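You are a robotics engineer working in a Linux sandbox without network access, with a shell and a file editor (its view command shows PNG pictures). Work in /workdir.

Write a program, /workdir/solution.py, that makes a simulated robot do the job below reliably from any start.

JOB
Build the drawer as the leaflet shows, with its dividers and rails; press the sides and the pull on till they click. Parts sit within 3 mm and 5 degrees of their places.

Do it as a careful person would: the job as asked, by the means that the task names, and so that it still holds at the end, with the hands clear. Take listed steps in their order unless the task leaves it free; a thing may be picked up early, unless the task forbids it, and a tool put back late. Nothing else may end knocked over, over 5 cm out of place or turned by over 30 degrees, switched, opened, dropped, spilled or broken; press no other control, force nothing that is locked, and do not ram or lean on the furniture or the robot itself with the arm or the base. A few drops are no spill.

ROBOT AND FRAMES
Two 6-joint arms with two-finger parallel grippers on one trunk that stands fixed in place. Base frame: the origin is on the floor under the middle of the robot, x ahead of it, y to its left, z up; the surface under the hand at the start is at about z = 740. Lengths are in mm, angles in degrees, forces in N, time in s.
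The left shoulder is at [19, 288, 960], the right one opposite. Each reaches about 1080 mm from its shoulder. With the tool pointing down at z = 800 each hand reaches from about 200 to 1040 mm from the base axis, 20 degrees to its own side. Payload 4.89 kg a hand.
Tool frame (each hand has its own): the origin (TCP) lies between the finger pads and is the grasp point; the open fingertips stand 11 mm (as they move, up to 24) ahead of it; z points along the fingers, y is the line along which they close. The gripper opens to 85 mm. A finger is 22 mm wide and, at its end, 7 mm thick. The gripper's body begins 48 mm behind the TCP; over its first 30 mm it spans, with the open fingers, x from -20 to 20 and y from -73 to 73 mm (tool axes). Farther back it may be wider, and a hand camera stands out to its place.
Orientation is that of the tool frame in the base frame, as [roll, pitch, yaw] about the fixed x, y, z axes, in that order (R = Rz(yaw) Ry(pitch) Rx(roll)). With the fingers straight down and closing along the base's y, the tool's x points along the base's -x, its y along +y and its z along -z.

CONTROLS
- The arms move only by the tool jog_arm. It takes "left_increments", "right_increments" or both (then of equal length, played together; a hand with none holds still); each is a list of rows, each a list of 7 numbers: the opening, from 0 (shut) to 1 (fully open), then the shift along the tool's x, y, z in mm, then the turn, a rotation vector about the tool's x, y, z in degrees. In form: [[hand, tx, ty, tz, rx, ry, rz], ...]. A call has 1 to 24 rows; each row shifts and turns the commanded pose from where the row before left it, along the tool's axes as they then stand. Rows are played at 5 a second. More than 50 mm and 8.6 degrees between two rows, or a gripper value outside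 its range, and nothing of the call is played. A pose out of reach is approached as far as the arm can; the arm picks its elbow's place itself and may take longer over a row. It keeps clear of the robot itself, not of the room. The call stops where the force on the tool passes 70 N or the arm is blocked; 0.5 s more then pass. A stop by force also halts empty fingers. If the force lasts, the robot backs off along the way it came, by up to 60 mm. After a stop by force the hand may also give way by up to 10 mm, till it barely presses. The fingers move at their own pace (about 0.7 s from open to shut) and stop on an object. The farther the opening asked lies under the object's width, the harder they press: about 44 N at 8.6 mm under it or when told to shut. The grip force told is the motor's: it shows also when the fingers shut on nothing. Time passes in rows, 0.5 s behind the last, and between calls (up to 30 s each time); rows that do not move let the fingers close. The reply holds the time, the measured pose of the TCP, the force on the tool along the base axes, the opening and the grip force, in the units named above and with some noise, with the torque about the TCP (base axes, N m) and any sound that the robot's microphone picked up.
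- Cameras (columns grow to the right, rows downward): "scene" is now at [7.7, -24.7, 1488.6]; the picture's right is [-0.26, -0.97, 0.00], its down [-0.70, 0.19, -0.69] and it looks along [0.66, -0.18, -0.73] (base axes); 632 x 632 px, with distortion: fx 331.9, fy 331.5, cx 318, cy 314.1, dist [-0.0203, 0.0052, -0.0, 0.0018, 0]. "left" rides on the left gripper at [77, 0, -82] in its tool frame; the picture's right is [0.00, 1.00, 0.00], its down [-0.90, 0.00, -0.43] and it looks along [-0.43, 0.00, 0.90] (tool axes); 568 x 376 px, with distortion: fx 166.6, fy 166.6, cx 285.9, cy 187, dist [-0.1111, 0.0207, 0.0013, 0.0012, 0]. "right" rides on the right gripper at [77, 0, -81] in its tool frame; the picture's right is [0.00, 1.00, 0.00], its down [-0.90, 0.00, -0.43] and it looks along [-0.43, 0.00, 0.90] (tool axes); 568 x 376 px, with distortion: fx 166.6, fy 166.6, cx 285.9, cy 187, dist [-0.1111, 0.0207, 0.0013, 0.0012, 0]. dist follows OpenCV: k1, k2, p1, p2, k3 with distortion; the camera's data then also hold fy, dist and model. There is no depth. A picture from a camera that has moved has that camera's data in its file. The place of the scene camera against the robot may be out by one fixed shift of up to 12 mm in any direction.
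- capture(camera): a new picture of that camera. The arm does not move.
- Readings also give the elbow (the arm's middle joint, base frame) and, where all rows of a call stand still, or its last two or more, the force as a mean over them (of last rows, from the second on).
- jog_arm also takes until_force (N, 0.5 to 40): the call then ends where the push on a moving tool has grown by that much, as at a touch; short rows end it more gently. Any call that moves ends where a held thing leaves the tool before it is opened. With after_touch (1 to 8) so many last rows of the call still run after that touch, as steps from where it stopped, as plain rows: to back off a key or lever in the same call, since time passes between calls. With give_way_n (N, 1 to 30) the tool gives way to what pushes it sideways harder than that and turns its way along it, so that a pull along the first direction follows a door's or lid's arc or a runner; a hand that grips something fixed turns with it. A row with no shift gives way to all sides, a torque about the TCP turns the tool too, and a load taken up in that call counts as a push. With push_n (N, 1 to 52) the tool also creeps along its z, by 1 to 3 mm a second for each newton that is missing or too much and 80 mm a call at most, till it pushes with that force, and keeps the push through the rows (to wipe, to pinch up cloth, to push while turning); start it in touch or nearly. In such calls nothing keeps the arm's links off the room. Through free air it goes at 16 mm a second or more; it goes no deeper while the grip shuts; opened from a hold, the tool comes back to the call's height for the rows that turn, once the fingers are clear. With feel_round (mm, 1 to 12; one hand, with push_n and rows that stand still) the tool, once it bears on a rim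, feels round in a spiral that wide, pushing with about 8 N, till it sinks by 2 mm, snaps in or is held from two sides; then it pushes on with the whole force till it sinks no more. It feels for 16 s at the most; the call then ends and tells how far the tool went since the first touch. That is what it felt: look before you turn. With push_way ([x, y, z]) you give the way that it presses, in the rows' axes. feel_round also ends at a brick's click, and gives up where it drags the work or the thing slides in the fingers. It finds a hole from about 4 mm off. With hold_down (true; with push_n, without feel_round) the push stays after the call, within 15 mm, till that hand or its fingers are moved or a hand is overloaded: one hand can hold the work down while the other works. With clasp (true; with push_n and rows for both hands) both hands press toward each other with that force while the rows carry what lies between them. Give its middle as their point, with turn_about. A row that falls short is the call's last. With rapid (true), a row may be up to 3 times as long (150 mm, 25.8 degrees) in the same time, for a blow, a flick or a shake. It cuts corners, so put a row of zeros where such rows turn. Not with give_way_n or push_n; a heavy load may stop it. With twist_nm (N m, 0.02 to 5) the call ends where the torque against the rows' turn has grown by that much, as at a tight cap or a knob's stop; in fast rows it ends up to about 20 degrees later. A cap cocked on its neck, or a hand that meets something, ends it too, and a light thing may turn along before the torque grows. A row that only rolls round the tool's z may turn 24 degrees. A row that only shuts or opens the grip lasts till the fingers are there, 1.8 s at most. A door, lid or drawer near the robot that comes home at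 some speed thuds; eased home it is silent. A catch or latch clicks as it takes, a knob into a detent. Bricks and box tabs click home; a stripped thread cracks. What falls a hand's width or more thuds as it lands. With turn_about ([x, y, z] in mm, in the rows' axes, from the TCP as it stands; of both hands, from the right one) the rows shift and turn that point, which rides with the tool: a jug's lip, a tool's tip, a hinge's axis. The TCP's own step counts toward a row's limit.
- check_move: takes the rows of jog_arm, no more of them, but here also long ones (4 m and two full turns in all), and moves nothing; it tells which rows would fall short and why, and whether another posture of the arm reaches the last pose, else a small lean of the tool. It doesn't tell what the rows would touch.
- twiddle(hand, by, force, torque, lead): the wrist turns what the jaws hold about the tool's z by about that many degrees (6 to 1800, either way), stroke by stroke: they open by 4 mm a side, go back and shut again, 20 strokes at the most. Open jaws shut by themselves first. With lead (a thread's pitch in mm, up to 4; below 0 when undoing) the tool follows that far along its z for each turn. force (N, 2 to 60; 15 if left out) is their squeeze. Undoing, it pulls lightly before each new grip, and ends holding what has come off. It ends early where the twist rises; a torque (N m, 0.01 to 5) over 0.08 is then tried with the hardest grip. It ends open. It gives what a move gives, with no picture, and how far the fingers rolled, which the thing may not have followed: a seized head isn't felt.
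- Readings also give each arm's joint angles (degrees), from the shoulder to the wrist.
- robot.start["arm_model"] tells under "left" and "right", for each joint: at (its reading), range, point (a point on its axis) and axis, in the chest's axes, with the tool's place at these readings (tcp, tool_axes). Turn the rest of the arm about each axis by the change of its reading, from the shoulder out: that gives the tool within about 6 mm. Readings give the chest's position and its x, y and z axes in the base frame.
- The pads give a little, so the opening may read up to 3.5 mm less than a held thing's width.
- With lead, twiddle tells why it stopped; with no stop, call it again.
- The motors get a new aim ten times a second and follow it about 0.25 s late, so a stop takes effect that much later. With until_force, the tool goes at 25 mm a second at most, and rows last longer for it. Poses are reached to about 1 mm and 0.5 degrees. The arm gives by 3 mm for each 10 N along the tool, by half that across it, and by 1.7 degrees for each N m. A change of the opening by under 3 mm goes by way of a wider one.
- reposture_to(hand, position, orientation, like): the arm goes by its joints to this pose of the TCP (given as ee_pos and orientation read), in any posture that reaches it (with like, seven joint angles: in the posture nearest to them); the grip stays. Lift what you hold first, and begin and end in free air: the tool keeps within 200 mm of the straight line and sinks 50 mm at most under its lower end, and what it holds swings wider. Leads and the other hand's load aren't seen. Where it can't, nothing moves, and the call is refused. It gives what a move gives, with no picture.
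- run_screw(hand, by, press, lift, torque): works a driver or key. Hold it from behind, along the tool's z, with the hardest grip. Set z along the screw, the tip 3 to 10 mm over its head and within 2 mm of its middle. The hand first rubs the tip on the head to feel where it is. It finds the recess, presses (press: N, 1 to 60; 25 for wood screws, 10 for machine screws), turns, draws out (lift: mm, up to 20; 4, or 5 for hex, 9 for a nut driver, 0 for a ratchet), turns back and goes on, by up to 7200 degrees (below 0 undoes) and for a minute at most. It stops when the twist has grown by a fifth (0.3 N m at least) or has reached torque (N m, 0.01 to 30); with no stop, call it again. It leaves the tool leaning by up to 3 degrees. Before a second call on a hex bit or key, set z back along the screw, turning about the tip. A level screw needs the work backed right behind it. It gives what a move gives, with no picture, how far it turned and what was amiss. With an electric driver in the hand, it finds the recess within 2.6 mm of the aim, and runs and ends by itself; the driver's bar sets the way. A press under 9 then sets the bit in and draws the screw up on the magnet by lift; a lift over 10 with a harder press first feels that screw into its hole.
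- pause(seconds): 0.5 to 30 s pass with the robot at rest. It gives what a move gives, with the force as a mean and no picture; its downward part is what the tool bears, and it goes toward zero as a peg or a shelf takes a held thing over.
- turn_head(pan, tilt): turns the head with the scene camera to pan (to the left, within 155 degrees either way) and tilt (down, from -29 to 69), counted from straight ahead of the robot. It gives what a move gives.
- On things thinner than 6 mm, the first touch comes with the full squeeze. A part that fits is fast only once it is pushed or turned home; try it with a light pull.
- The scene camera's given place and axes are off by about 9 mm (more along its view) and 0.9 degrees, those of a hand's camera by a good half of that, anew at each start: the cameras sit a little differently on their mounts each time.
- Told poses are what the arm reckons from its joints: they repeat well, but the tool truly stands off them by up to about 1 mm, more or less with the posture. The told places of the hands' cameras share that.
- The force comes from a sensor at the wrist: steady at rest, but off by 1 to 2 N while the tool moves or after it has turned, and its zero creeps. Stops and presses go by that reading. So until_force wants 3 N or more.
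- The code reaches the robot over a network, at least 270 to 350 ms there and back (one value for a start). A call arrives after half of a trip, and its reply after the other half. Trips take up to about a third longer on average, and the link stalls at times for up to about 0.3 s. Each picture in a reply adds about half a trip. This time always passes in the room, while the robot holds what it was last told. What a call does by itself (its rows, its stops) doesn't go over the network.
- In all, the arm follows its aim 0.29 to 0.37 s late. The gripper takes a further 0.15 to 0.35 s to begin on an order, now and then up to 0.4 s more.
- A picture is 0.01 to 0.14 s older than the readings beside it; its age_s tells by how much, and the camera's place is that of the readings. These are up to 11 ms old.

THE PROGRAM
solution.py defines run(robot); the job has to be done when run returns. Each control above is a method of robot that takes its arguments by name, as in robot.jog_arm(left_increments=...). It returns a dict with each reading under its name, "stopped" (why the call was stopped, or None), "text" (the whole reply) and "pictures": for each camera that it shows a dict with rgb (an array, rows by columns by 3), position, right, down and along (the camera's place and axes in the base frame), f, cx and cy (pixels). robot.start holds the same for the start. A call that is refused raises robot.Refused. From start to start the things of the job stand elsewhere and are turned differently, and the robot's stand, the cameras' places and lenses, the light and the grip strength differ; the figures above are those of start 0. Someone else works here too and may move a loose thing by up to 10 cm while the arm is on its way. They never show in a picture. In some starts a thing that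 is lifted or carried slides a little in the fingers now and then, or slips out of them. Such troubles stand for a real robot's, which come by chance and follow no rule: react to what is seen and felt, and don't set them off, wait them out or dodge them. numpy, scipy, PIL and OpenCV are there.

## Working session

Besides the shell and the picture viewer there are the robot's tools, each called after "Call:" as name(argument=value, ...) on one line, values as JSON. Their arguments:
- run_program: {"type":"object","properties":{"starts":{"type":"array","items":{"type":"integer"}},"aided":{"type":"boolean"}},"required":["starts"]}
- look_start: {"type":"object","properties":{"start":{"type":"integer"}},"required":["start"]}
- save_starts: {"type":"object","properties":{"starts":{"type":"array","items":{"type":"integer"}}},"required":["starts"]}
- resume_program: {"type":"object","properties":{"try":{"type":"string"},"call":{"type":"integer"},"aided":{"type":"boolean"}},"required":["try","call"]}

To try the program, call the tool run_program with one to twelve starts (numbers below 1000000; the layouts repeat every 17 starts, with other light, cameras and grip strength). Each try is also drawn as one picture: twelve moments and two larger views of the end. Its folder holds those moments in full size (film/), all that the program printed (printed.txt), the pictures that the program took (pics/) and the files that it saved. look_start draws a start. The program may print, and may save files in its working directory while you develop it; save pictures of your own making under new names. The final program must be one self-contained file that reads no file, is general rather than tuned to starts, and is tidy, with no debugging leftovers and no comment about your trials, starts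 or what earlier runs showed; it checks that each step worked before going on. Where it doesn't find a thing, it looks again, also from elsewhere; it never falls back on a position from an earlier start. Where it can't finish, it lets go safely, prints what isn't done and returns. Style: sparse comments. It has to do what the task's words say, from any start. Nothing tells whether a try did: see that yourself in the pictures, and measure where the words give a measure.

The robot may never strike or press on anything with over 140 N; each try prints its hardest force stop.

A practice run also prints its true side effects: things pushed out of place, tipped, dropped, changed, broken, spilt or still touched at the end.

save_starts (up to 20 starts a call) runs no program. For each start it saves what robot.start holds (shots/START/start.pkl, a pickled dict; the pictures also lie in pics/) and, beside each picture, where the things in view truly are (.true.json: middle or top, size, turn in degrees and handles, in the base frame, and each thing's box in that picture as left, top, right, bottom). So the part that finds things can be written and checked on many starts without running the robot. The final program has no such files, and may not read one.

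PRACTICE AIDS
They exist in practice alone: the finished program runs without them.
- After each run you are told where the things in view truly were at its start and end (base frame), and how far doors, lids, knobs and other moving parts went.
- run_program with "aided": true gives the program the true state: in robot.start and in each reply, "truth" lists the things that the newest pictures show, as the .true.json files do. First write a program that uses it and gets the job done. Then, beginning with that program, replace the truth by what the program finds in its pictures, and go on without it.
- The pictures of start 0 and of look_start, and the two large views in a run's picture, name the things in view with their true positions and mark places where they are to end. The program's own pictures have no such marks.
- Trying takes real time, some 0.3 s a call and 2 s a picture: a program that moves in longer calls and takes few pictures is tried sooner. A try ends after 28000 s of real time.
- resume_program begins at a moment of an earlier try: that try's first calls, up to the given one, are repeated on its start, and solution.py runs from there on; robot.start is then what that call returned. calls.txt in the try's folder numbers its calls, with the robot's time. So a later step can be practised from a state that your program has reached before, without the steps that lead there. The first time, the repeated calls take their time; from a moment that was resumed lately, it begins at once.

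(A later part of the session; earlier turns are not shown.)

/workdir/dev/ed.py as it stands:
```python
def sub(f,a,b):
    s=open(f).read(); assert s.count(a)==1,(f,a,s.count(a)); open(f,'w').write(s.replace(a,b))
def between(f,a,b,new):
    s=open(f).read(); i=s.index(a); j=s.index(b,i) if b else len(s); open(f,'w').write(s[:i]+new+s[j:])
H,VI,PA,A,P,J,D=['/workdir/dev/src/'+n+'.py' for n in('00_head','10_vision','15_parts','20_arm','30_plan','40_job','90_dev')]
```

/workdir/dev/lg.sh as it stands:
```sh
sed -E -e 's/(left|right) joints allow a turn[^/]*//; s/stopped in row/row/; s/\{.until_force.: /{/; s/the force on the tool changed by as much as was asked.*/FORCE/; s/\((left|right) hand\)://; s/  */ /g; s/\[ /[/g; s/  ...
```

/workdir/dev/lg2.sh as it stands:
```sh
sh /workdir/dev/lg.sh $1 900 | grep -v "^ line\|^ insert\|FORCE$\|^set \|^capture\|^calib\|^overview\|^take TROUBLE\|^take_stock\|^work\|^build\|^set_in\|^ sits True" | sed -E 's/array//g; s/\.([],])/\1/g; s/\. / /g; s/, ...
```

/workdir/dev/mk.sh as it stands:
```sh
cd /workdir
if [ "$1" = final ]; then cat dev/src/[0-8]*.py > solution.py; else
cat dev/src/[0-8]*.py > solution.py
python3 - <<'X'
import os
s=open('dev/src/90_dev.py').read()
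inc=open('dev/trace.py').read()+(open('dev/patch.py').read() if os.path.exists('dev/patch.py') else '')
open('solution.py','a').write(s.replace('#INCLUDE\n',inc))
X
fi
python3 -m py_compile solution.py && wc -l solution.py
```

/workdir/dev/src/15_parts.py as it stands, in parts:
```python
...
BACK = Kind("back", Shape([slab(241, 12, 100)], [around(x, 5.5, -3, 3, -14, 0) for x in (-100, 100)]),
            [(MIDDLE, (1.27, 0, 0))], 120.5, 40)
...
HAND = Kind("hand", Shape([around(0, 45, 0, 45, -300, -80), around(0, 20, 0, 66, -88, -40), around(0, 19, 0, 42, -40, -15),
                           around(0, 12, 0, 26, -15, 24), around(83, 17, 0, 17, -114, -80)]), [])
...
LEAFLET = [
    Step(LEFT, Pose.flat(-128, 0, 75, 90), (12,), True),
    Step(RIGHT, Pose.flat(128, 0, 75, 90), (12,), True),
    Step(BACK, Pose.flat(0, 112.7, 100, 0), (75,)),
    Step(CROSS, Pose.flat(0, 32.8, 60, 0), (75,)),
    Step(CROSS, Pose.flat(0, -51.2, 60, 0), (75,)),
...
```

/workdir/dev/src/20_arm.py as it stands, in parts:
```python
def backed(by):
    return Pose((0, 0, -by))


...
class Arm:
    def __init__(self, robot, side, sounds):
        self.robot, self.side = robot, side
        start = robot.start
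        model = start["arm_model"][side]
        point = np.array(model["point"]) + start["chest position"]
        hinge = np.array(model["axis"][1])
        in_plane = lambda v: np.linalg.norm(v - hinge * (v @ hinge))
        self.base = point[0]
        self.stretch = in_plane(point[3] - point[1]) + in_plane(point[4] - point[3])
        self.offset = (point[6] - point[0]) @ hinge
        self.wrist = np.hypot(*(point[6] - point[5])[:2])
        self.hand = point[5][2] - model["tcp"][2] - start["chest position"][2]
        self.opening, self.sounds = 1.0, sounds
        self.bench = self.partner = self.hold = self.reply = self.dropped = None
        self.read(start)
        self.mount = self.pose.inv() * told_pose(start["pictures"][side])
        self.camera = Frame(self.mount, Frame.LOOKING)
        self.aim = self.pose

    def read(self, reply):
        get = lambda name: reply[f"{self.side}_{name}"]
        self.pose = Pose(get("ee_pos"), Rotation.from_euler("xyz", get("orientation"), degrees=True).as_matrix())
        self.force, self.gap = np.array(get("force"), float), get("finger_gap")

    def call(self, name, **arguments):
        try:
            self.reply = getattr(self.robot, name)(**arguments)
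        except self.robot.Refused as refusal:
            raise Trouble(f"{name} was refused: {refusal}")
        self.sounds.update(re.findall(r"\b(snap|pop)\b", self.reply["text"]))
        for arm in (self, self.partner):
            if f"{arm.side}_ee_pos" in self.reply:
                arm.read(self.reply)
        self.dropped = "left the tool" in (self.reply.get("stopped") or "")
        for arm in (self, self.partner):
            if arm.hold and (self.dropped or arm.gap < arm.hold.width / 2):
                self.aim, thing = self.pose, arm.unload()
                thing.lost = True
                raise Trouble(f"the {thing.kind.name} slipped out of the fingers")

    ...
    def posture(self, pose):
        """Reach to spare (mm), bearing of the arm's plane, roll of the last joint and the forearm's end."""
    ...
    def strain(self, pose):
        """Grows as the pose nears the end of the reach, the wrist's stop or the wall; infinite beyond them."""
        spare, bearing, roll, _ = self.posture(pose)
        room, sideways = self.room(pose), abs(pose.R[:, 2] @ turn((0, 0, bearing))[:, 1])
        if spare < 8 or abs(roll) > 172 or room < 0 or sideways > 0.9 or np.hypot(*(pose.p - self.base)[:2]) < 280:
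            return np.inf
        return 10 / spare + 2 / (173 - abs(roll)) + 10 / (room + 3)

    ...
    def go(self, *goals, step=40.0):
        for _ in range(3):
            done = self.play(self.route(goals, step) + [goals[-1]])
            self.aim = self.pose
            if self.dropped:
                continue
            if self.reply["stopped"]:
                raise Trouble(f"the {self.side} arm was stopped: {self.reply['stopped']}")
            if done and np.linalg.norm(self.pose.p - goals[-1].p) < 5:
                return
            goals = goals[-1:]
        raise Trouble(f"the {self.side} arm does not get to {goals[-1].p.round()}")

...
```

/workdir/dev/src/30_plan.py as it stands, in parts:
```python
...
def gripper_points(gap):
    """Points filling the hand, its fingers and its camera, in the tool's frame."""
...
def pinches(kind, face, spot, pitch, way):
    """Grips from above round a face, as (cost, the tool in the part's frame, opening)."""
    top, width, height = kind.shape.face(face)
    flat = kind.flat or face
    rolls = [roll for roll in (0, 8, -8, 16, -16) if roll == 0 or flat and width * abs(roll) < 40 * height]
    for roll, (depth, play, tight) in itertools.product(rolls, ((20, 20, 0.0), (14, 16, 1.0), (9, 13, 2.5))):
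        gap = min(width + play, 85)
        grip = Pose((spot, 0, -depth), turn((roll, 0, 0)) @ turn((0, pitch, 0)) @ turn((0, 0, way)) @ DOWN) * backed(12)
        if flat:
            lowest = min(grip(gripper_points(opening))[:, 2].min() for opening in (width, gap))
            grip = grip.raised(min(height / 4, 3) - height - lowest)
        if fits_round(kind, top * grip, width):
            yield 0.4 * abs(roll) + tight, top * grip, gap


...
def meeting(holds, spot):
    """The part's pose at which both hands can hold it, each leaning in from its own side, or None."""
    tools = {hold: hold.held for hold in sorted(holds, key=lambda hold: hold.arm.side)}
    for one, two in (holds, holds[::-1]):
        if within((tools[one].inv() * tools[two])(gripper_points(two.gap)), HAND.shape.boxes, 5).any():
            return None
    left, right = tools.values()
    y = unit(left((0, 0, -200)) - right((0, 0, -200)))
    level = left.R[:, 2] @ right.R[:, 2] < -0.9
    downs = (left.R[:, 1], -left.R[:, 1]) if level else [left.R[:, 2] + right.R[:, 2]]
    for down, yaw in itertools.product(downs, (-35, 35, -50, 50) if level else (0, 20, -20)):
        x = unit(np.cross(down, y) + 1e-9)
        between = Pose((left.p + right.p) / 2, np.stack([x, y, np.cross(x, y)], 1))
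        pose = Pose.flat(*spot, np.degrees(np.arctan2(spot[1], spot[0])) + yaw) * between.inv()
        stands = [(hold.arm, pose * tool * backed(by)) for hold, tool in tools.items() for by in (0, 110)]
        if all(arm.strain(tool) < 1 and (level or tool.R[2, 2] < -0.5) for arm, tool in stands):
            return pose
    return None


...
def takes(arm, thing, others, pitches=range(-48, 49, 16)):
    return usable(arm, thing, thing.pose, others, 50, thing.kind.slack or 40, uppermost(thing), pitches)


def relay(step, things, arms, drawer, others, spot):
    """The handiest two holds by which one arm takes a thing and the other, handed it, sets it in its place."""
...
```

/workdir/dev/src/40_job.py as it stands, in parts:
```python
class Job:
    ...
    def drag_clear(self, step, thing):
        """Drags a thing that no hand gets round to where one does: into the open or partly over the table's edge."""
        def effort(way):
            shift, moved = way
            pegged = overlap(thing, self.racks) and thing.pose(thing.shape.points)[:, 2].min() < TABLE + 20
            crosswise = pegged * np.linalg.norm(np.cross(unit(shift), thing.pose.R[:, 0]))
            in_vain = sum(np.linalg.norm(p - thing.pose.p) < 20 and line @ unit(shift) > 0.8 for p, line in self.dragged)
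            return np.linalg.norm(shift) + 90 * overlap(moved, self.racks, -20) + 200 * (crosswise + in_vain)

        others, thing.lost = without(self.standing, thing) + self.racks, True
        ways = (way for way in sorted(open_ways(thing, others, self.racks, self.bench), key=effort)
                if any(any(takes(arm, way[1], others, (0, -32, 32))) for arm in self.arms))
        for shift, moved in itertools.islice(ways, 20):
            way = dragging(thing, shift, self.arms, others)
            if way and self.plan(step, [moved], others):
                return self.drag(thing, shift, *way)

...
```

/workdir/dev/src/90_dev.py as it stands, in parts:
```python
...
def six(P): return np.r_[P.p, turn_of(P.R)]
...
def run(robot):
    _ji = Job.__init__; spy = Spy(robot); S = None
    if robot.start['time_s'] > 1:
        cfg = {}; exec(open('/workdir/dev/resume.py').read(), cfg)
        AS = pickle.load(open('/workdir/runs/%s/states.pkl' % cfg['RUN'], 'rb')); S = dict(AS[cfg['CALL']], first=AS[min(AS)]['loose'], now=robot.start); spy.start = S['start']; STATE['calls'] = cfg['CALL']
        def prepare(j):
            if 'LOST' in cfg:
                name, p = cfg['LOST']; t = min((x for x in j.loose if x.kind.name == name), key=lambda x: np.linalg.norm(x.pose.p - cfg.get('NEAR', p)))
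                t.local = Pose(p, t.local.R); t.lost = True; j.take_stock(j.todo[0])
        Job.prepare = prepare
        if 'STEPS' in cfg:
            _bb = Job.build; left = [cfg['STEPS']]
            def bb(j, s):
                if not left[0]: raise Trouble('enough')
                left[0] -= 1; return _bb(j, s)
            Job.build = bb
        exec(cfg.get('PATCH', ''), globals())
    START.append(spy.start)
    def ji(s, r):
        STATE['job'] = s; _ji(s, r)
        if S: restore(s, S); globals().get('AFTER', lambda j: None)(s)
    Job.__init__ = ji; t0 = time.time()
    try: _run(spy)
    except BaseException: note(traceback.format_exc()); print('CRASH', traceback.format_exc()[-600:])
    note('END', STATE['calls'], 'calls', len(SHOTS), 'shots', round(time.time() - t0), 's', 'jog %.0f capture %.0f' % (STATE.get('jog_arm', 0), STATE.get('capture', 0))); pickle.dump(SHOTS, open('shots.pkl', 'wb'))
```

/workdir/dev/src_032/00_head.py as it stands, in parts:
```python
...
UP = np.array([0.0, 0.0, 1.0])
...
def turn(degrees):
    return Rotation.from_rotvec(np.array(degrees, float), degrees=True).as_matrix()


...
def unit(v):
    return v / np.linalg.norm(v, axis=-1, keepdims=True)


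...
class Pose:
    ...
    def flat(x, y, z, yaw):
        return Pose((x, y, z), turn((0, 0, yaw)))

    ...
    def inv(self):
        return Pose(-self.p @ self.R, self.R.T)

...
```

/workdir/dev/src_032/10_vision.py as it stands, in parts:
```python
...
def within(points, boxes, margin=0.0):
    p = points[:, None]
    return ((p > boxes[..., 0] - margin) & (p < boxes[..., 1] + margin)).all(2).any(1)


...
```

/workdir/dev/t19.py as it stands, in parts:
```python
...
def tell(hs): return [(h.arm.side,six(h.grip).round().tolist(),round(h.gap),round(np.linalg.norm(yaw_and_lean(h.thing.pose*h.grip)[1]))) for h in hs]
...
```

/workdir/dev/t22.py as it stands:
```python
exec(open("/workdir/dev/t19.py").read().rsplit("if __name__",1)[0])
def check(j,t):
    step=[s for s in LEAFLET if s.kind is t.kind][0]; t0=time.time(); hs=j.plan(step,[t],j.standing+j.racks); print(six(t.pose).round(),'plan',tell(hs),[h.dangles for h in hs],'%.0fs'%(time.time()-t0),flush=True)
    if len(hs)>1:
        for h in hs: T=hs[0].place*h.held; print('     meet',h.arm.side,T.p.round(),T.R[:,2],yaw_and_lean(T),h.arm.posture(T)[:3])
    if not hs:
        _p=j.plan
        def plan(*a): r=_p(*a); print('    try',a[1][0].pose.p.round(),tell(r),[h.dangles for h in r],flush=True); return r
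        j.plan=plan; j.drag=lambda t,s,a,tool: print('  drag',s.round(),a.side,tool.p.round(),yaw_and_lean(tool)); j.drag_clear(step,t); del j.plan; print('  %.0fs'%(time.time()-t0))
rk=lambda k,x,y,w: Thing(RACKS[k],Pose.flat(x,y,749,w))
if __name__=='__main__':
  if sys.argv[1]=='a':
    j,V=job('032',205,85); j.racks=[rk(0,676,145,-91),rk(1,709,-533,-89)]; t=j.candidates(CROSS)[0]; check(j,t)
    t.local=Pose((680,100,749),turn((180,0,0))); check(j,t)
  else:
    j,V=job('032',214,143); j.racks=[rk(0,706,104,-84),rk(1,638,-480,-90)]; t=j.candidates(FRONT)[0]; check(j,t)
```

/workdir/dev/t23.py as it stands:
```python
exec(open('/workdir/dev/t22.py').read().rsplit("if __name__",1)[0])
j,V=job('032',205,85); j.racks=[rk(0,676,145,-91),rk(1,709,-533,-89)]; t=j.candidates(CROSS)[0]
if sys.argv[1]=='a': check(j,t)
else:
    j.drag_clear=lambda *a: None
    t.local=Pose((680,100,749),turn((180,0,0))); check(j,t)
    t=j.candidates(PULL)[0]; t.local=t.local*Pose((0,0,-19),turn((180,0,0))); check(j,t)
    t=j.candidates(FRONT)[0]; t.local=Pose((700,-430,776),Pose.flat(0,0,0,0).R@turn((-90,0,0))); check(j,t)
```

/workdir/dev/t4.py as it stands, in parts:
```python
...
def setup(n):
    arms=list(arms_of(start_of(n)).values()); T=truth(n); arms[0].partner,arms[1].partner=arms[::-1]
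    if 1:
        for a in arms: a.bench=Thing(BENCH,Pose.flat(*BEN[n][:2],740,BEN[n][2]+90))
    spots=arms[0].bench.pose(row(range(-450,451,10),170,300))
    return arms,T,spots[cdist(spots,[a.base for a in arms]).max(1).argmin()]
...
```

```bash
cd /workdir && cat > dev/t24.py <<'X'
exec(open('/workdir/dev/t22.py').read().rsplit("if __name__",1)[0])
for n in (1,10,11,8):
  arms,T,spot=setup(n); print(n,spot.round())
  b=np.degrees(np.arctan2(spot[1],spot[0]))
  for yaw in (-65,-50,-35,35,50,65):
    out=[]
    for a,s in zip(arms,(1,-1)):
      for way in (1,-1):
        z=turn((0,0,b+yaw))@(0,-s,0); y=UP*way; P=Pose(spot-z*50,np.stack([np.cross(y,z),y,z],1))
        for by in (0,110):
            Q=P*backed(by); sp,be,ro,_=a.posture(Q); out.append('%s%+d sp%d roll%d side%.2f st%.1f'%(a.side[0],way,sp,ro,abs(z@turn((0,0,be))[:,1]),a.strain(Q)))
    print('  ',yaw,' | '.join(out[::2]),'||',' | '.join(o.split('side')[1] for o in out[1::2]))
X
python3 dev/t24.py
```

```text
1 [ 660.    0. 1040.]
   -65 l+1 sp-105 roll90 side0.58 stinf | l-1 sp-105 roll-90 side0.58 stinf | r+1 sp389 roll-90 side0.02 st0.1 | r-1 sp389 roll90 side0.02 st0.1 || 0.53 stinf | 0.53 stinf | 0.02 st0.1 | 0.02 st0.1
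   -50 l+1 sp-47 roll90 side0.73 stinf | l-1 sp-47 roll-90 side0.73 stinf | r+1 sp395 roll-90 side0.44 st0.1 | r-1 sp395 roll90 side0.44 st0.1 || 0.67 stinf | 0.67 stinf | 0.57 st0.1 | 0.57 st0.1
   -35 l+1 sp19 roll90 side0.85 st0.6 | l-1 sp19 roll-90 side0.85 st0.6 | r+1 sp367 roll-90 side0.75 st0.1 | r-1 sp367 roll90 side0.75 st0.1 || 0.79 stinf | 0.79 stinf | 0.88 st0.1 | 0.88 st0.1
   35 l+1 sp367 roll-90 side0.75 st0.1 | l-1 sp367 roll90 side0.75 st0.1 | r+1 sp19 roll90 side0.85 st0.6 | r-1 sp19 roll-90 side0.85 st0.6 || 0.88 st0.1 | 0.88 st0.1 | 0.79 stinf | 0.79 stinf
   50 l+1 sp395 roll-90 side0.44 st0.1 | l-1 sp395 roll90 side0.44 st0.1 | r+1 sp-47 roll90 side0.73 stinf | r-1 sp-47 roll-90 side0.73 stinf || 0.57 st0.1 | 0.57 st0.1 | 0.67 stinf | 0.67 stinf
   65 l+1 sp389 roll-90 side0.02 st0.1 | l-1 sp389 roll90 side0.02 st0.1 | r+1 sp-104 roll90 side0.58 stinf | r-1 sp-104 roll-90 side0.58 stinf || 0.02 st0.1 | 0.02 st0.1 | 0.53 stinf | 0.53 stinf
10 [ 665.    4. 1040.]
   -65 l+1 sp-107 roll90 side0.58 stinf | l-1 sp-107 roll-90 side0.58 stinf | r+1 sp383 roll-90 side0.02 st0.1 | r-1 sp383 roll90 side0.02 st0.1 || 0.53 stinf | 0.53 stinf | 0.03 st0.1 | 0.03 st0.1
   -50 l+1 sp-49 roll90 side0.73 stinf | l-1 sp-49 roll-90 side0.73 stinf | r+1 sp388 roll-90 side0.44 st0.1 | r-1 sp388 roll90 side0.44 st0.1 || 0.67 stinf | 0.67 stinf | 0.57 st0.1 | 0.57 st0.1
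   -35 l+1 sp16 roll90 side0.85 st0.6 | l-1 sp16 roll-90 side0.85 st0.6 | r+1 sp359 roll-90 side0.75 st0.1 | r-1 sp359 roll90 side0.75 st0.1 || 0.79 stinf | 0.79 stinf | 0.88 st0.1 | 0.88 st0.1
   35 l+1 sp365 roll-90 side0.76 st0.1 | l-1 sp365 roll90 side0.76 st0.1 | r+1 sp11 roll90 side0.85 st0.9 | r-1 sp11 roll-90 side0.85 st0.9 || 0.88 st0.1 | 0.88 st0.1 | 0.79 stinf | 0.79 stinf
   50 l+1 sp393 roll-90 side0.44 st0.1 | l-1 sp393 roll90 side0.44 st0.1 | r+1 sp-54 roll90 side0.73 stinf | r-1 sp-54 roll-90 side0.73 stinf || 0.57 st0.1 | 0.57 st0.1 | 0.67 stinf | 0.67 stinf
   65 l+1 sp387 roll-90 side0.02 st0.1 | l-1 sp387 roll90 side0.02 st0.1 | r+1 sp-112 roll90 side0.58 stinf | r-1 sp-112 roll-90 side0.58 stinf || 0.03 st0.1 | 0.03 st0.1 | 0.53 stinf | 0.53 stinf
11 [ 782.  300. 1040.]
   -65 l+1 sp-120 roll90 side0.53 stinf | l-1 sp-120 roll-90 side0.53 stinf | r+1 sp101 roll-90 side0.21 st0.2 | r-1 sp101 roll90 side0.21 st0.2 || 0.48 stinf | 0.48 stinf | 0.25 st0.1 | 0.25 st0.1
   -50 l+1 sp-65 roll90 side0.69 stinf | l-1 sp-65 roll-90 side0.69 stinf | r+1 sp85 roll-90 side0.54 st0.2 | r-1 sp85 roll90 side0.54 st0.2 || 0.62 stinf | 0.62 stinf | 0.62 st0.1 | 0.62 st0.1
   -35 l+1 sp-1 roll90 side0.82 stinf | l-1 sp-1 roll-90 side0.82 stinf | r+1 sp43 roll-90 side0.79 st0.3 | r-1 sp43 roll90 side0.79 st0.3 || 0.75 stinf | 0.75 stinf | 0.86 st0.2 | 0.86 st0.2
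   35 l+1 sp353 roll-90 side0.82 st0.1 | l-1 sp353 roll90 side0.82 st0.1 | r+1 sp-303 roll90 side0.84 stinf | r-1 sp-303 roll-90 side0.84 stinf || 0.93 stinf | 0.93 stinf | 0.79 stinf | 0.79 stinf
   50 l+1 sp390 roll-90 side0.55 st0.1 | l-1 sp390 roll90 side0.55 st0.1 | r+1 sp-366 roll90 side0.70 stinf | r-1 sp-366 roll-90 side0.70 stinf || 0.69 st0.1 | 0.69 st0.1 | 0.66 stinf | 0.66 stinf
   65 l+1 sp395 roll-90 side0.15 st0.1 | l-1 sp395 roll90 side0.15 st0.1 | r+1 sp-420 roll90 side0.54 stinf | r-1 sp-420 roll-90 side0.54 stinf || 0.20 st0.1 | 0.20 st0.1 | 0.50 stinf | 0.50 stinf
8 [ 730.   -5. 1040.]
   -65 l+1 sp-173 roll90 side0.57 stinf | l-1 sp-173 roll-90 side0.57 stinf | r+1 sp335 roll-90 side0.07 st0.1 | r-1 sp335 roll90 side0.07 st0.1 || 0.52 stinf | 0.52 stinf | 0.09 st0.1 | 0.09 st0.1
   -50 l+1 sp-117 roll90 side0.72 stinf | l-1 sp-117 roll-90 side0.72 stinf | r+1 sp334 roll-90 side0.47 st0.1 | r-1 sp334 roll90 side0.47 st0.1 || 0.66 stinf | 0.66 stinf | 0.58 st0.1 | 0.58 st0.1
   -35 l+1 sp-51 roll90 side0.85 stinf | l-1 sp-51 roll-90 side0.85 stinf | r+1 sp302 roll-90 side0.76 st0.1 | r-1 sp302 roll90 side0.76 st0.1 || 0.79 stinf | 0.79 stinf | 0.87 st0.1 | 0.87 st0.1
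   35 l+1 sp296 roll-90 side0.76 st0.1 | l-1 sp296 roll90 side0.76 st0.1 | r+1 sp-45 roll90 side0.85 stinf | r-1 sp-45 roll-90 side0.85 stinf || 0.87 st0.1 | 0.87 st0.1 | 0.79 stinf | 0.79 stinf
   50 l+1 sp328 roll-90 side0.47 st0.1 | l-1 sp328 roll90 side0.47 st0.1 | r+1 sp-111 roll90 side0.72 stinf | r-1 sp-111 roll-90 side0.72 stinf || 0.58 st0.1 | 0.58 st0.1 | 0.66 stinf | 0.66 stinf
   65 l+1 sp330 roll-90 side0.08 st0.1 | l-1 sp330 roll90 side0.08 st0.1 | r+1 sp-168 roll90 side0.57 stinf | r-1 sp-168 roll-90 side0.57 stinf || 0.10 st0.1 | 0.10 st0.1 | 0.52 stinf | 0.52 stinf
```

```bash
cd /workdir && python3 - <<'X'
exec(open('dev/ed.py').read())
between(P,'''    for down, yaw in itertools.product(downs''','''        stands = [''','''    stations = [(-35, 80), (35, 80), (-40, 150), (40, 150)] if level else [(0, 0), (20, 0), (-20, 0)]
    for (yaw, nearer), down in itertools.product(stations, downs):
        x = unit(np.cross(down, y) + 1e-9)
        between = Pose((left.p + right.p) / 2, np.stack([x, y, np.cross(x, y)], 1))
        facing = Pose.flat(*spot, np.degrees(np.arctan2(spot[1], spot[0])))
        pose = facing * Pose.flat(-nearer, 0, 0, yaw) * between.inv()
''')
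sub(J,'itertools.islice(ways, 20)','itertools.islice(ways, 15)')
X
cat > dev/t24.py <<'X'
exec(open('/workdir/dev/t22.py').read().rsplit("if __name__",1)[0])
for n in eval(sys.argv[1]):
  arms,T,spot=setup(n); t=[x for x in T if x.kind is BACK][0]; t.local=t.local*Pose((0,0,-100),turn((180,0,0))); t0=time.time()
  hs=relay(LEAFLET[2],[t],arms,T[0],[T[0],t],spot); print(n,spot.round(),tell(hs),'%.0fs'%(time.time()-t0))
  for h in hs: Q=hs[0].place*h.held; print('     meet',h.arm.side,Q.p.round(),Q.R[:,2],np.round(h.arm.posture(Q)[:3]))
X
export OMP_NUM_THREADS=1 OPENBLAS_NUM_THREADS=1; (timeout 100 python3 -u dev/t24.py "(1,10,0,7,12,11)" > /tmp/a.txt 2>&1 &  timeout 100 python3 -u dev/t24.py "(4,6,15,8)" > /tmp/b.txt 2>&1; wait); sed 's/np.float64//g' /tmp/a.txt /tmp/b.txt
```

```text
1 [ 660.    0. 1040.] [] 3s
10 [ 665.    4. 1040.] [] 4s
0 [ 642.    2. 1040.] [] 3s
7 [ 725.    5. 1040.] [] 4s
12 [ 743.    3. 1040.] [] 3s
11 [ 782.  300. 1040.] [] 3s
4 [ 694.    3. 1040.] [] 3s
6 [ 730.    0. 1040.] [] 3s
15 [ 728.    2. 1040.] [] 3s
8 [ 730.   -5. 1040.] [] 3s
```

```bash
cd /workdir && cat > dev/t25.py <<'X'
exec(open('/workdir/dev/t22.py').read().rsplit("if __name__",1)[0])
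arms,T,spot=setup(1); t=[x for x in T if x.kind is BACK][0]; t.local=t.local*Pose((0,0,-100),turn((180,0,0)))
_m=meeting; C=[]
def meeting(h,s): r=_m(h,s); C.append(h); return r
print([len(list(takes(a,t,[T[0],t]))) for a in arms])
hs=relay(LEAFLET[2],[t],arms,T[0],[T[0],t],spot); print(len(C))
for holds in C[:6]:
    tools = {hold: hold.held for hold in sorted(holds, key=lambda hold: hold.arm.side)}
    print(tell(holds),[within((tools[one].inv() * tools[two])(gripper_points(two.gap)), HAND.shape.boxes, 5).sum() for one, two in (holds, holds[::-1])], [six(x).round() for x in tools.values()])
X
python3 dev/t25.py; sed -n '/^def meeting/,/^def usable/p' dev/src/30_plan.py
```

```text
[0, 0]
0
def meeting(holds, spot):
    """The part's pose at which both hands can hold it, each leaning in from its own side, or None."""
    tools = {hold: hold.held for hold in sorted(holds, key=lambda hold: hold.arm.side)}
    for one, two in (holds, holds[::-1]):
        if within((tools[one].inv() * tools[two])(gripper_points(two.gap)), HAND.shape.boxes, 5).any():
            return None
    left, right = tools.values()
    y = unit(left((0, 0, -200)) - right((0, 0, -200)))
    level = left.R[:, 2] @ right.R[:, 2] < -0.9
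    downs = (left.R[:, 1], -left.R[:, 1]) if level else [left.R[:, 2] + right.R[:, 2]]
    stations = [(-35, 80), (35, 80), (-40, 150), (40, 150)] if level else [(0, 0), (20, 0), (-20, 0)]
    for (yaw, nearer), down in itertools.product(stations, downs):
        x = unit(np.cross(down, y) + 1e-9)
        between = Pose((left.p + right.p) / 2, np.stack([x, y, np.cross(x, y)], 1))
        facing = Pose.flat(*spot, np.degrees(np.arctan2(spot[1], spot[0])))
        pose = facing * Pose.flat(-nearer, 0, 0, yaw) * between.inv()
        stands = [(hold.arm, pose * tool * backed(by)) for hold, tool in tools.items() for by in (0, 110)]
        if all(arm.strain(tool) < 1 and (level or tool.R[2, 2] < -0.5) for arm, tool in stands):
            return pose
    return None


def usable(arm, thing, pose, others, rise, *choice):
```

```bash
cd /workdir && python3 - <<'X'
exec(open('dev/ed.py').read())
sub(P,'flat = kind.flat or face\n','flat = kind.flat or face % 180\n')
X
export OMP_NUM_THREADS=1 OPENBLAS_NUM_THREADS=1; (timeout 70 python3 -u dev/t24.py "(1,10,0,7,12,11)" > /tmp/a.txt 2>&1 &  timeout 70 python3 -u dev/t23.py b > /tmp/b.txt 2>&1; wait); sed 's/np.float64//g' /tmp/a.txt /tmp/b.txt
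```

```text
1 [ 660.    0. 1040.] [('right', [6.0, -0.0, -90.0, 50.0, -0.0, -173.0], 32, 32), ('left', [-6.0, 0.0, -10.0, -173.0, 0.0, -50.0], 32, 148)] 2s
     meet right [ 569.  -39. 1040.] [ 0.63  0.78 -0.  ] [434.   9.  90.]
     meet left [ 591.   39. 1040.] [-0.63 -0.78  0.  ] [ 97.  -5. -90.]
10 [ 665.    4. 1040.] [('right', [0.0, -0.0, -92.0, 0.0, 0.0, 180.0], 32, 0), ('left', [20.0, 0.0, -8.0, 180.0, -0.0, 0.0], 32, 0)] 3s
     meet right [ 568.  -36. 1040.] [ 0.6  0.8 -0. ] [430.   9.  90.]
     meet left [ 602.   43. 1040.] [-0.6 -0.8  0. ] [ 95.  -4. -90.]
0 [ 642.    2. 1040.] [('right', [-6.0, -0.0, -90.0, -0.0, 32.0, 0.0], 32, 32), ('left', [-6.0, 0.0, -10.0, -173.0, 0.0, -50.0], 32, 148)] 2s
     meet right [ 642.  -38. 1040.] [-0.    0.85 -0.53] [285.   4.  83.]
     meet left [ 642.   42. 1040.] [ 0.   -0.85 -0.53] [287.  -4. -83.]
7 [ 725.    5. 1040.] [('right', [0.0, -0.0, -92.0, 0.0, 0.0, 180.0], 32, 0), ('left', [-20.0, 0.0, -8.0, 0.0, 180.0, 0.0], 32, 0)] 2s
     meet right [ 554.  -34. 1040.] [0.67 0.74 0.  ] [449.  12. -90.]
     meet left [ 596.   42. 1040.] [-0.67 -0.74 -0.  ] [ 82.  -5. -90.]
12 [ 743.    3. 1040.] [('right', [6.0, -0.0, -90.0, 50.0, -0.0, -173.0], 32, 32), ('left', [-6.0, 0.0, -10.0, -173.0, 0.0, -50.0], 32, 148)] 2s
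     meet right [ 558.  -19. 1040.] [ 0.59  0.81 -0.  ] [428.  11. -90.]
     meet left [ 628.   23. 1040.] [-0.59 -0.81  0.  ] [70. -5. 90.]
11 [ 782.  300. 1040.] [('right', [-19.0, -0.0, -88.0, -0.0, 48.0, 0.0], 32, 48), ('left', [7.0, 0.0, -8.0, -178.0, 0.0, -25.0], 32, 164)] 3s
     meet right [ 783.  258. 1041.] [-0.01  0.85 -0.52] [30. 24. 51.]
     meet left [ 782.  342. 1039.] [ 0.01 -0.84 -0.54] [ 139.   21. -124.]
[680. 100. 749. 180.   0.   0.] plan [('left', [-10.0, -0.0, -52.0, 0.0, 0.0, 180.0], 28, 0), ('right', [20.0, 0.0, -8.0, 180.0, -0.0, 0.0], 28, 0)] [np.False_, np.False_] 49s
     meet left [ 589.   27. 1040.] [-0.63 -0.78  0.  ] (-38.824668752456056, array([-56.42, -70.12])) ((96.51502845913785), (-5.8577486602260365), (-89.99999994878986))
     meet right [ 584.  -26. 1040.] [ 0.63  0.78 -0.  ] (141.1753311332131, array([56.42, 70.12])) ((412.8433271304124), (10.474989514736865), (89.9999999461569))
[ 848. -111.  740.  121. -134.    0.] plan [('left', [-43.0, -0.0, -27.0, 25.0, 0.0, 178.0], 66, 16), ('right', [3.0, 0.0, 8.0, 178.0, -0.0, -25.0], 66, 164)] [np.False_, np.False_] 19s
     meet left [ 588.   30. 1040.] [-0.64 -0.77  0.  ] (-39.43461738696622, array([-57.17, -69.51])) ((95.57503421499928), (-5.754751590312177), (-89.9999999495878))
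     meet right [ 585.  -29. 1040.] [ 0.64  0.77 -0.  ] (140.56538249879162, array([57.17, 69.51])) ((414.6430571795041), (10.351605511916242), (89.99999994665893))
```

```bash
cd /workdir && cat dev/resume.py dev/drops.py dev/topple.py; sh dev/lg2.sh 028_start106 200 | head -30; sed -n '186,190p' runs/032_start205/calls.txt | cut -c1-150;  sed -n '333,337p;395,399p' runs/032_start214/calls.txt | cut -c1-150; grep -n "^STEP" runs/032_start214/log.txt
```

```text
RUN='021_start106'; CALL=112; STEPS=1
PATCH='ROWS=[10]\n'+open('/workdir/dev/drops.py').read()
_ld=Arm.load; ROWS=list(ROWS)
def _load(a,hold,pose):
    _ld(a,hold,pose)
    if ROWS:
        st={'n':ROWS.pop(0)}; note('CHAOS row',st['n'])
        def hook(k):
            key=a.side+'_increments'
            if key not in k: return k
            rows=[list(r) for r in k[key]]
            for r in rows:
                st['n']-=1
                if -3<st['n']<=0: r[0]=min((hold.width+14)/85,1.0)
            if st['n']<=-3: STATE['hook']=None
            return dict(k,**{key:rows})
        STATE['hook']=hook
Arm.load=_load
_ts=Job.take_stock; STOCK=[globals().get('STOCKS',6)]
def take_stock(j,step):
    STOCK[0]-=1
    if STOCK[0]<0: raise RuntimeError('enough')
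    return _ts(j,step)
Job.take_stock=take_stock
_si=Job.set_in; TODO=list(PUTS)
def set_in(j,step,hold):
    if not TODO: return _si(j,step,hold)
    x,y,z,yaw,roll=TODO.pop(0); arm=hold.arm; h=hold.thing.shape.size[2]
    ways=[Pose.flat(x,y,z,yaw+w)*Pose(R=turn((s*roll,0,0)))*Pose((0,0,h))*hold.thing.local.inv() for w,s in((0,1),(180,-1))]
    ways=ways[:1] if globals().get('EXACT') else ways
    tool=min(ways,key=lambda t:abs(arm.unwound(t)[3]-arm.unwound(arm.aim)[3]))
    arm.travel(tool.raised(40),j.height(h+15)); arm.feel(tool,8)
    arm.unload(); arm.grip(85); arm.go(arm.aim*backed(60),step=30); hold.thing.lost=True
    raise Trouble('TEST')
Job.set_in=set_in
STEP back call 112
 there #1 [724.4 -544.8 849 13.2] [0.74 0.75]
 there #2 [724.3 -544.7 849 13.2] [0.74 0.75 0.42]
CHAOS row 10
take back None right grip [-20 0 -8] 0.0, [0, 0] gap 32.0 12.1 held [20.08 0 8.8 0 -0 0] F [0.4 0.3 -1.9] call 121 30s
 jog 122 r 16 {} [711.9 -113.3 1023.2] F [0.5 0.5 0.3] gap 0.0 / heard: thud
search #8 [[732, -385, 746, -111, -7, 5], [737.9, -431 , 764]] TRUE [[738.0, -430.0, 763.0], 7.0, 111, [740.0, 787.0]] 58s
 there #9 [732.2 -385.1 745.3 6.9] [0.78 0.81]
 there #10 [732.2 -385.1 745.3 6.9] [0.78 0.81 0.75]
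CHAOS row 12
take back None right grip [-8.92 -10 -83.76] 83.00078093268051, [101.66, 62.43] gap 49.552849414471126 12.1 held [63.76 0 -67.45 0 131.87 0] F [-0.3 1.2 1.5] call 145 62s
 jog 146 r 24 {} [727.5 -302.1 1025.2] F [-0.6 -1.2 1.6] gap 0.0 / heard: thud
hand_over TROUBLE the back slipped out of the fingers
search #16 [[702, -416, 756, -13, -116, 117], [716.2, -368.3, 755]] TRUE [[717.0, -367.0, 755.0], -17.0, 89, [740.0, 771.0]] 51s
 slide right [-150.78 -35.92 0] [566 -405.1 766.5] -16.400000000000006, [-0, -0] F [0.3 0.2 -0.7] ['chest axes: [[1.0, 0.0, 0.0], [0.0, 1.0, 0.0], [0.0, 0.0, 1.0]]', 'head pan, tilt: [-12.9, 44.6]']
drag [551.4 -453 756.1 163.4] 62s
search #21 [[699, -421, 746, -13, -121, 121], [709.5, -371.7, 746]] TRUE [[710.0, -371.0, 748.0], -13.0, 88, [740.0, 755.0]] 52s
 slide right [-146.41 32.61 0] [564.1 -338.9 765.6] 77.50000000000001, [0.2 , -0.04] F [-0.5 -0.1 0.2] ['chest axes: [[1.0, 0.0, 0.0], [0.0, 1.0, 0.0], [0.0, 0.0, 1.0]]', 'head pan, tilt: [-12.9, 44.6
drag [553.2 -387.7 746 167.4] 67s
search #26 [[698, -420, 749, -13, -119, 122], [708.3, -371.1, 747.4]] TRUE [[709.0, -370.0, 747.0], -12.0, 88, [740.0, 755.0]] 54s
 slide right [-146.54 32.01 0] [564.6 -338.4 775.7] 77.3991273289498, [0.53, 0.09] F [3 -0.9 8.4] ['chest axes: [[1.0, 0.0, 0.0001], [0.0, 1.0, -0.0001], [-0.0001, 0.0001, 1.0]]', 'head pan, tilt: [-1
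drag [553.9 -387.4 748.6 167.7] 67s
search #31 [[667, -412, 746, -12, -121, 121], [677.5, -363 , 746]] TRUE [[678.0, -362.0, 746.0], -12.0, 90, [740.0, 752.0]] 53s
 slide right [-112.63 23.23 0] [566.4 -340.4 775.8] 78.09982546685328, [0.22, 0.06] F [3 -1.4 8] ['chest axes: [[1.0, 0.0, 0.0001], [0.0, 1.0, -0.0001], [-0.0001, 0.0001, 1.0]]', 'head pan, tilt: [-12
drag [556.3 -389.4 746 168.3] 53s
search #36 [[556, -389, 746, -12, -121, 121], [566.4, -340.4, 746]] TRUE [[567.0, -339.0, 746.0], -12.0, 90, [740.0, 752.0]] 51s
 there #37 [556.6 -388.9 746 168.4] [0.73 0.68]
 there #38 [556.3 -388.7 746 168.3] [0.72 0.67 0.6]
CHAOS row 14
take back None right grip [30 -9.98 -10.8] 180.0, [0, 43] gap 42.092728725369824 13.9 held [30.18 0 4.75 0.17 -0 -180] F [0.5 2 2.6] call 231 32s
186 439.9 s jog_arm
187 441.8 s jog_arm
188 445.7 s jog_arm
189 447.0 s jog_arm
190 448.3 s jog_arm
333 831.5 s jog_arm
334 833.5 s jog_arm
335 836.1 s jog_arm
336 837.5 s jog_arm
337 838.8 s jog_arm
395 1054.8 s jog_arm
396 1057.6 s jog_arm
397 1059.5 s jog_arm
398 1066.3 s jog_arm
399 1073.4 s jog_arm
6:STEP left side call 46
18:STEP right side call 81
30:STEP back call 115
42:STEP cross divider call 149
54:STEP cross divider call 182
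66:STEP long divider call 215
80:STEP long divider call 258
94:STEP front call 302
```

```bash
cd /workdir && sed -n '122p' runs/028_start106/calls.txt; head -3 runs/028_start106/calls.txt; tail -2 runs/028_start106/calls.txt; cat > dev/resume.py <<'X'
STEPS=1
if abs(T-445.7)<4: RUN='032_start205'; CALL=178; LOST=('cross divider',(656,-135,990)); NEAR=(676,146,809)
elif abs(T-836.1)<4: RUN='032_start214'; CALL=302; LOST=('front',(700,-430,1040))
else: RUN='021_start106'; CALL=112; LOST=('back',(724,-300,1030))
X
sed -i "s/cfg = {}; exec/cfg = {'T': robot.start['time_s']}; exec/" dev/src/90_dev.py; sh dev/mk.sh
```

```text
122 293.9 s jog_arm
1 2.3 s jog_arm
2 5.1 s jog_arm
3 6.4 s turn_head
300 947.5 s jog_arm
301 951.6 s jog_arm
1843 solution.py
```

Call:
resume_program(try="028_start106", call=122, aided=true)

```text
start 106: the program ran to its end; ended at 520 s after 83 calls; force stops 0; side effects: none; picture: runs/033_start106/film.png
truly, at the start (base frame, mm): drawer bottom middle [720.0, -177.0, 754.0], turned -9.0 degrees; drawer back middle [725.0, -544.0, 799.0], turned 13.0 degrees; drawer front middle [739.0, -605.0, 816.0], turned 13.0 degrees; cross divider middle [768.0, 86.0, 779.0], turned 2.0 degrees; long divider middle [764.0, 178.0, 779.0], turned 2.0 degrees; cross divider middle [766.0, 132.0, 779.0], turned 2.0 degrees; long divider middle [762.0, 224.0, 779.0], turned 2.0 degrees; gallery rail middle [953.0, 16.0, 749.0], turned 14.0 degrees; gallery rail middle [931.0, -412.0, 749.0], turned -7.0 degrees; left drawer side middle [770.0, 33.0, 786.0], turned -88.0 degrees; right drawer side middle [771.0, -375.0, 777.0], turned 103.0 degrees; edge pull middle [960.0, -215.0, 749.0], turned -96.0 degrees; board rack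 middle [726.0, -548.0, 753.0], turned -77.0 degrees; board rack middle [766.0, 130.0, 753.0], turned -88.0 degrees
truly, at the end (base frame, mm): drawer bottom middle [722.0, -178.0, 754.0], turned -9.0 degrees; drawer back middle [739.0, -66.0, 806.0], turned -9.0 degrees; drawer front middle [739.0, -605.0, 816.0], turned 13.0 degrees; cross divider middle [768.0, 86.0, 779.0], turned 2.0 degrees; long divider middle [764.0, 178.0, 779.0], turned 2.0 degrees; cross divider middle [766.0, 132.0, 779.0], turned 2.0 degrees; long divider middle [762.0, 224.0, 779.0], turned 2.0 degrees; gallery rail middle [953.0, 16.0, 749.0], turned 14.0 degrees; gallery rail middle [931.0, -412.0, 749.0], turned -7.0 degrees; left drawer side middle [598.0, -159.0, 794.0], turned -9.0 degrees; right drawer side middle [845.0, -197.0, 794.0], turned -9.0 degrees; edge pull middle [960.0, -215.0, 749.0], turned -96.0 degrees
the back slipped out of the fingers
enough
Not done: cross divider, cross divider, long divider, long divider, front, rail, rail, pull
```

```bash
cd /workdir; sh dev/lg2.sh $(ls runs | tail -1) 250
```

```text
search #5 [[743, -477, 782, 69, 4, 6], [737.6, -431.1, 763.4]] TRUE [[738.0, -430.0, 763.0], 7.0, 111, [740.0, 787.0]] 79s
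STEP back call 124
 there #6 [743.2 -477.6 780.5 6.9] [0.75 0.73]
 there #7 [743.3 -477.4 781.1 6.8] [0.76 0.71 0.63]
 jog 133 r 5 {} [722.7 -469.6 830.7] F [-1.1 -8.5 18.5] gap 13.9 / row 5 the held thing left the tool; 
search #13 [[757, -475, 750, 167, 16, 2], [755.2, -464.3, 798.8]] TRUE [[756.0, -463.0, 799.0], 11.0, 168, [749.0, 849.0]] 75s
 there #14 [757.6 -474.2 749.9 10.6] [0.67 0.78]
 there #15 [757.6 -474.2 749.6 10.7] [0.64 0.78 0.59]
take back None right grip [0 -0 -92] 0.0, [0, 0] gap 32.0 12.1 held [0.01 0 -91.83 180 0 0.26] F [0.2 0.9 -2.3] call 155 35s
 locate #16 [-0.6 0.1 91.8 0 0 -179.9] s 0.64 0.65 F [1.2 3.3 0.2] [1.6 1.2 -4.8]
 locate #18 [-0.5 0.4 99.8 1.6 -0.2 179.8] s 0.64 0.68 F [2.2 3.2 -0.4] [2.1 1.8 -5]
hand over right to left [-20 0 -8] 0.0, [0, 0] held [19.74 0 8.34 0 0.39 0] F [-0.4 -0.2 -0.1] call 168 41s
END 195 calls 31 shots 360 s jog 169 capture 41
```

```bash
cd /workdir; ls runs | tail -2; grep -v "^capture\|  line" runs/033_start106/log.txt | cut -c1-260 | head -24
```

```text
032_start220
033_start106
search #5 [(array([ 743., -477.,  782.,   69.,    4.,    6.]), array([ 737.6, -431.1,  763.4]), (6, 3, 3, 4, 2, 2))] TRUE [([738.0, -430.0, 763.0], 7.0, 111, [740.0, 787.0])] 79s
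STEP back call 124
  there #6 [ 743.2 -477.6  780.5    6.9] [0.75 0.73] like 0.29
  there #7 [ 743.3 -477.4  781.1    6.8] [0.76 0.71 0.63] like 0.31
   jog 133 r 5 {} [ 722.7 -469.6  830.7] F [-1.1 -8.5 18.5] T [0.57 0.24 0.01] gap 13.9 right joints allow a turn about the tool's z of: [200.0, -140.0] / stopped in row 5 (right hand): the held thing left the tool; the commanded pose is now the measured one
take TROUBLE the back slipped out of the fingers
search #13 [(array([ 757., -475.,  750.,  167.,   16.,    2.]), array([ 755.2, -464.3,  798.8]), (6, 3, 3, 4, 2, 2))] TRUE [([756.0, -463.0, 799.0], 11.0, 168, [749.0, 849.0])] 75s
  there #14 [ 757.6 -474.2  749.9   10.6] [0.67 0.78] like 0.50
  there #15 [ 757.6 -474.2  749.6   10.7] [0.64 0.78 0.59] like 0.50
take back None right grip [  0.  -0. -92.] (0.0, array([0., 0.])) gap 32.0 12.1 held [  0.01   0.   -91.83 180.     0.     0.26] F [ 0.2  0.9 -2.3] call 155 35s
  locate #16 [  -0.6    0.1   91.8    0.     0.  -179.9] s 0.64 0.65 F [1.2 3.3 0.2] [ 1.6  1.2 -4.8]
  locate #18 [ -0.5   0.4  99.8   1.6  -0.2 179.8] s 0.64 0.68 F [ 2.2  3.2 -0.4] [ 2.1  1.8 -5. ]
hand over right to left [-20.   0.  -8.] (0.0, array([0., 0.])) held [19.74  0.    8.34  0.    0.39  0.  ] F [-0.4 -0.2 -0.1] call 168 41s
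   jog 184 l 8 {'until_force': 10} [721.3 -62.3 855.8] F [-0.8  0.1  0.5] T [ 0.    0.06 -0.03] gap 12.1 left joints allow a turn about the tool's z of: [190.0, -150.0] / stopped in row 8 (left hand): the force on the tool changed by as much as was asked; the 
  insert above seat -0.0 F [-0.8  0.1  0.5] set() call 186
  sits True [-0.1  0.6 -0.2  0.2 -0.5 -0. ] s 0.74 0.69
set back None call 192 72s
work TROUBLE enough
END 195 calls 31 shots 360 s jog 169 capture 41
```

```bash
cd /workdir && grep -H "left the tool" runs/0*/log.txt | sed -E 's/^runs\/([^/]*)\/log.txt: +jog ([0-9]+).* F (\[[^]]*\]).* gap ([-0-9.]+).*/\1 \2 \3 gap \4/' | awk '{ if ($NF>0.5) print; else n++ } END {print n, "with gap 0"}'; grep -c slipped runs/033_start106/log.txt
```

```text
runs/015_start1/log.txt:take TROUBLE the right arm was stopped: stopped in row 5 (right hand): the held thing left the tool; the commanded pose is now the measured one
runs/015_start4/log.txt:set_in TROUBLE the right arm was stopped: stopped in row 11 (right hand): the held thing left the tool; the commanded pose is now the measured one
runs/015_start5/log.txt:set_in TROUBLE the left arm was stopped: stopped in row 10 (left hand): the held thing left the tool; the commanded pose is now the measured one
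016_start4 174 [-0.3  0.1  0.6] gap 85.2
018_start8 236 [-0.1  0.6  0.3] gap 85.3
runs/018_start8/log.txt:skip the left arm was stopped: stopped in row 1 (right hand): the held thing left the tool; the commanded pose is now the measured one
019_start2 213 [-0.3 -1.4 -0.5] gap 85.2
021_start108 157 [-0.1  0.6  0.3] gap 34.5
032_start204 155 [-0.1  1.  -0.1] gap 85.3
033_start106 133 [-1.1 -8.5 18.5] gap 13.9
23 with gap 0
1
```

```bash
cd /workdir && python3 - <<'X'
exec(open('dev/ed.py').read())
sub(A,'if arm.hold and (self.dropped or arm.gap < arm.hold.width / 2):','if arm.hold and arm.gap < arm.hold.width / 2:')
sub(A,'''        self.dropped = "left the tool" in (self.reply.get("stopped") or "")
''','')
sub(A,'            if self.dropped:\n','            if "left the tool" in (self.reply["stopped"] or ""):\n')
sub(A,'self.hold = self.reply = self.dropped = None','self.hold = self.reply = None')
X
grep -n dropped dev/src/*.py; sh dev/mk.sh
```

```text
1842 solution.py
```

Call:
resume_program(try="032_start205", call=188, aided=false)

```text
start 205: the program ran to its end; ended at 764 s after 105 calls; force stops 0; side effects: none; picture: runs/034_start205/film.png
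truly, at the start (base frame, mm): drawer bottom middle [660.0, -205.0, 754.0], turned -97.0 degrees; drawer back middle [710.0, -529.0, 799.0], turned 1.0 degrees; drawer front middle [711.0, -591.0, 816.0], turned 1.0 degrees; cross divider middle [675.0, 100.0, 779.0], turned -1.0 degrees; long divider middle [676.0, 192.0, 779.0], turned -1.0 degrees; cross divider middle [675.0, 146.0, 779.0], turned -1.0 degrees; long divider middle [676.0, 238.0, 779.0], turned -1.0 degrees; gallery rail middle [883.0, 183.0, 749.0], turned -28.0 degrees; gallery rail middle [879.0, -344.0, 749.0], turned 179.0 degrees; left drawer side middle [674.0, 47.0, 786.0], turned -91.0 degrees; right drawer side middle [709.0, -464.0, 786.0], turned -89.0 degrees; edge pull middle [848.0, -110.0, 749.0], turned -96.0 degrees; board rack middle [710.0, -533.0, 753.0], turned -89.0 degrees; board rack middle [675.0, 144.0, 753.0], turned -91.0 degrees
truly, at the end (base frame, mm): drawer bottom middle [660.0, -206.0, 754.0], turned -97.0 degrees; drawer back middle [772.0, -218.0, 806.0], turned -96.0 degrees; drawer front middle [711.0, -591.0, 816.0], turned 1.0 degrees; cross divider middle [693.0, -210.0, 786.0], turned 84.0 degrees; long divider middle [676.0, 192.0, 779.0], turned -1.0 degrees; cross divider middle [609.0, -200.0, 786.0], turned 84.0 degrees; long divider middle [676.0, 238.0, 779.0], turned -1.0 degrees; gallery rail middle [883.0, 183.0, 749.0], turned -28.0 degrees; gallery rail middle [879.0, -344.0, 749.0], turned 179.0 degrees; left drawer side middle [674.0, -82.0, 794.0], turned -97.0 degrees; right drawer side middle [645.0, -330.0, 794.0], turned -97.0 degrees; edge pull middle [848.0, -110.0, 749.0], turned -96.0 degrees
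the cross divider has something in the fingers' way
no cross divider is seen where a hand can take it
enough
Not done: long divider, long divider, front, rail, rail, pull
```

```bash
cd /workdir; sh dev/lg2.sh $(ls runs | tail -1) 250
```

```text
search #5 [[698, -31, 744, 90, -1, -1], [698.5, -1.4, 744]] TRUE [] 95s
STEP crossD call 190
 there #6 [697.4 -33.3 744 0.5] [0.73 0.74]
 there #7 [697.5 -33.4 744 0.5] [0.73 0.75 0.71]
search #13 [[698, -34, 744, 90, 0, 0], [698.3, -3.9, 744]] TRUE [] 108s
 slide left [40 0.29 0] [736.6 -3.5 770.6] 0.30000000000001376, [-0 , 0.1] F [-7.3 1.5 17.2]
drag [736.8 -33.5 744 0.4] 82s
search #18 [[737, -34, 744, 90, 0, 0], [737.2, -4.2, 744]] TRUE [] 95s
 there #19 [736 -33.7 744 0.5] [0.74 0.75]
 there #20 [736.1 -33.9 744 0.5] [0.74 0.75 0.71]
take crossD None left grip [60 17.28 -30] 180.0, [0, -90] gap 80.0 60.0 held [59.35 30 -18.74 -0.22 127.29 127.07] F [0.3 0 -0.5] call 243 53s
 locate #21 [-60.5 30.8 18.9 -88.7 -0.3 -0] s 0.70 0.62 F [1.1 -3.1 -4.2] [-2.2 0.1 0.1]
 locate #23 [-60.6 30.8 18.6 -89 -0.4 -0.1] s 0.70 0.61 F [1.5 -3.3 -3.8] [-2.8 -0.9 0.2]
hand over left to right [-20 0 -8] 0.0, [0, 0] held [19.9 0 8.5 0 -0.23 0] F [0.5 0.2 0.5] call 256 51s
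END 283 calls 36 shots 715 s jog 286 capture 55
```

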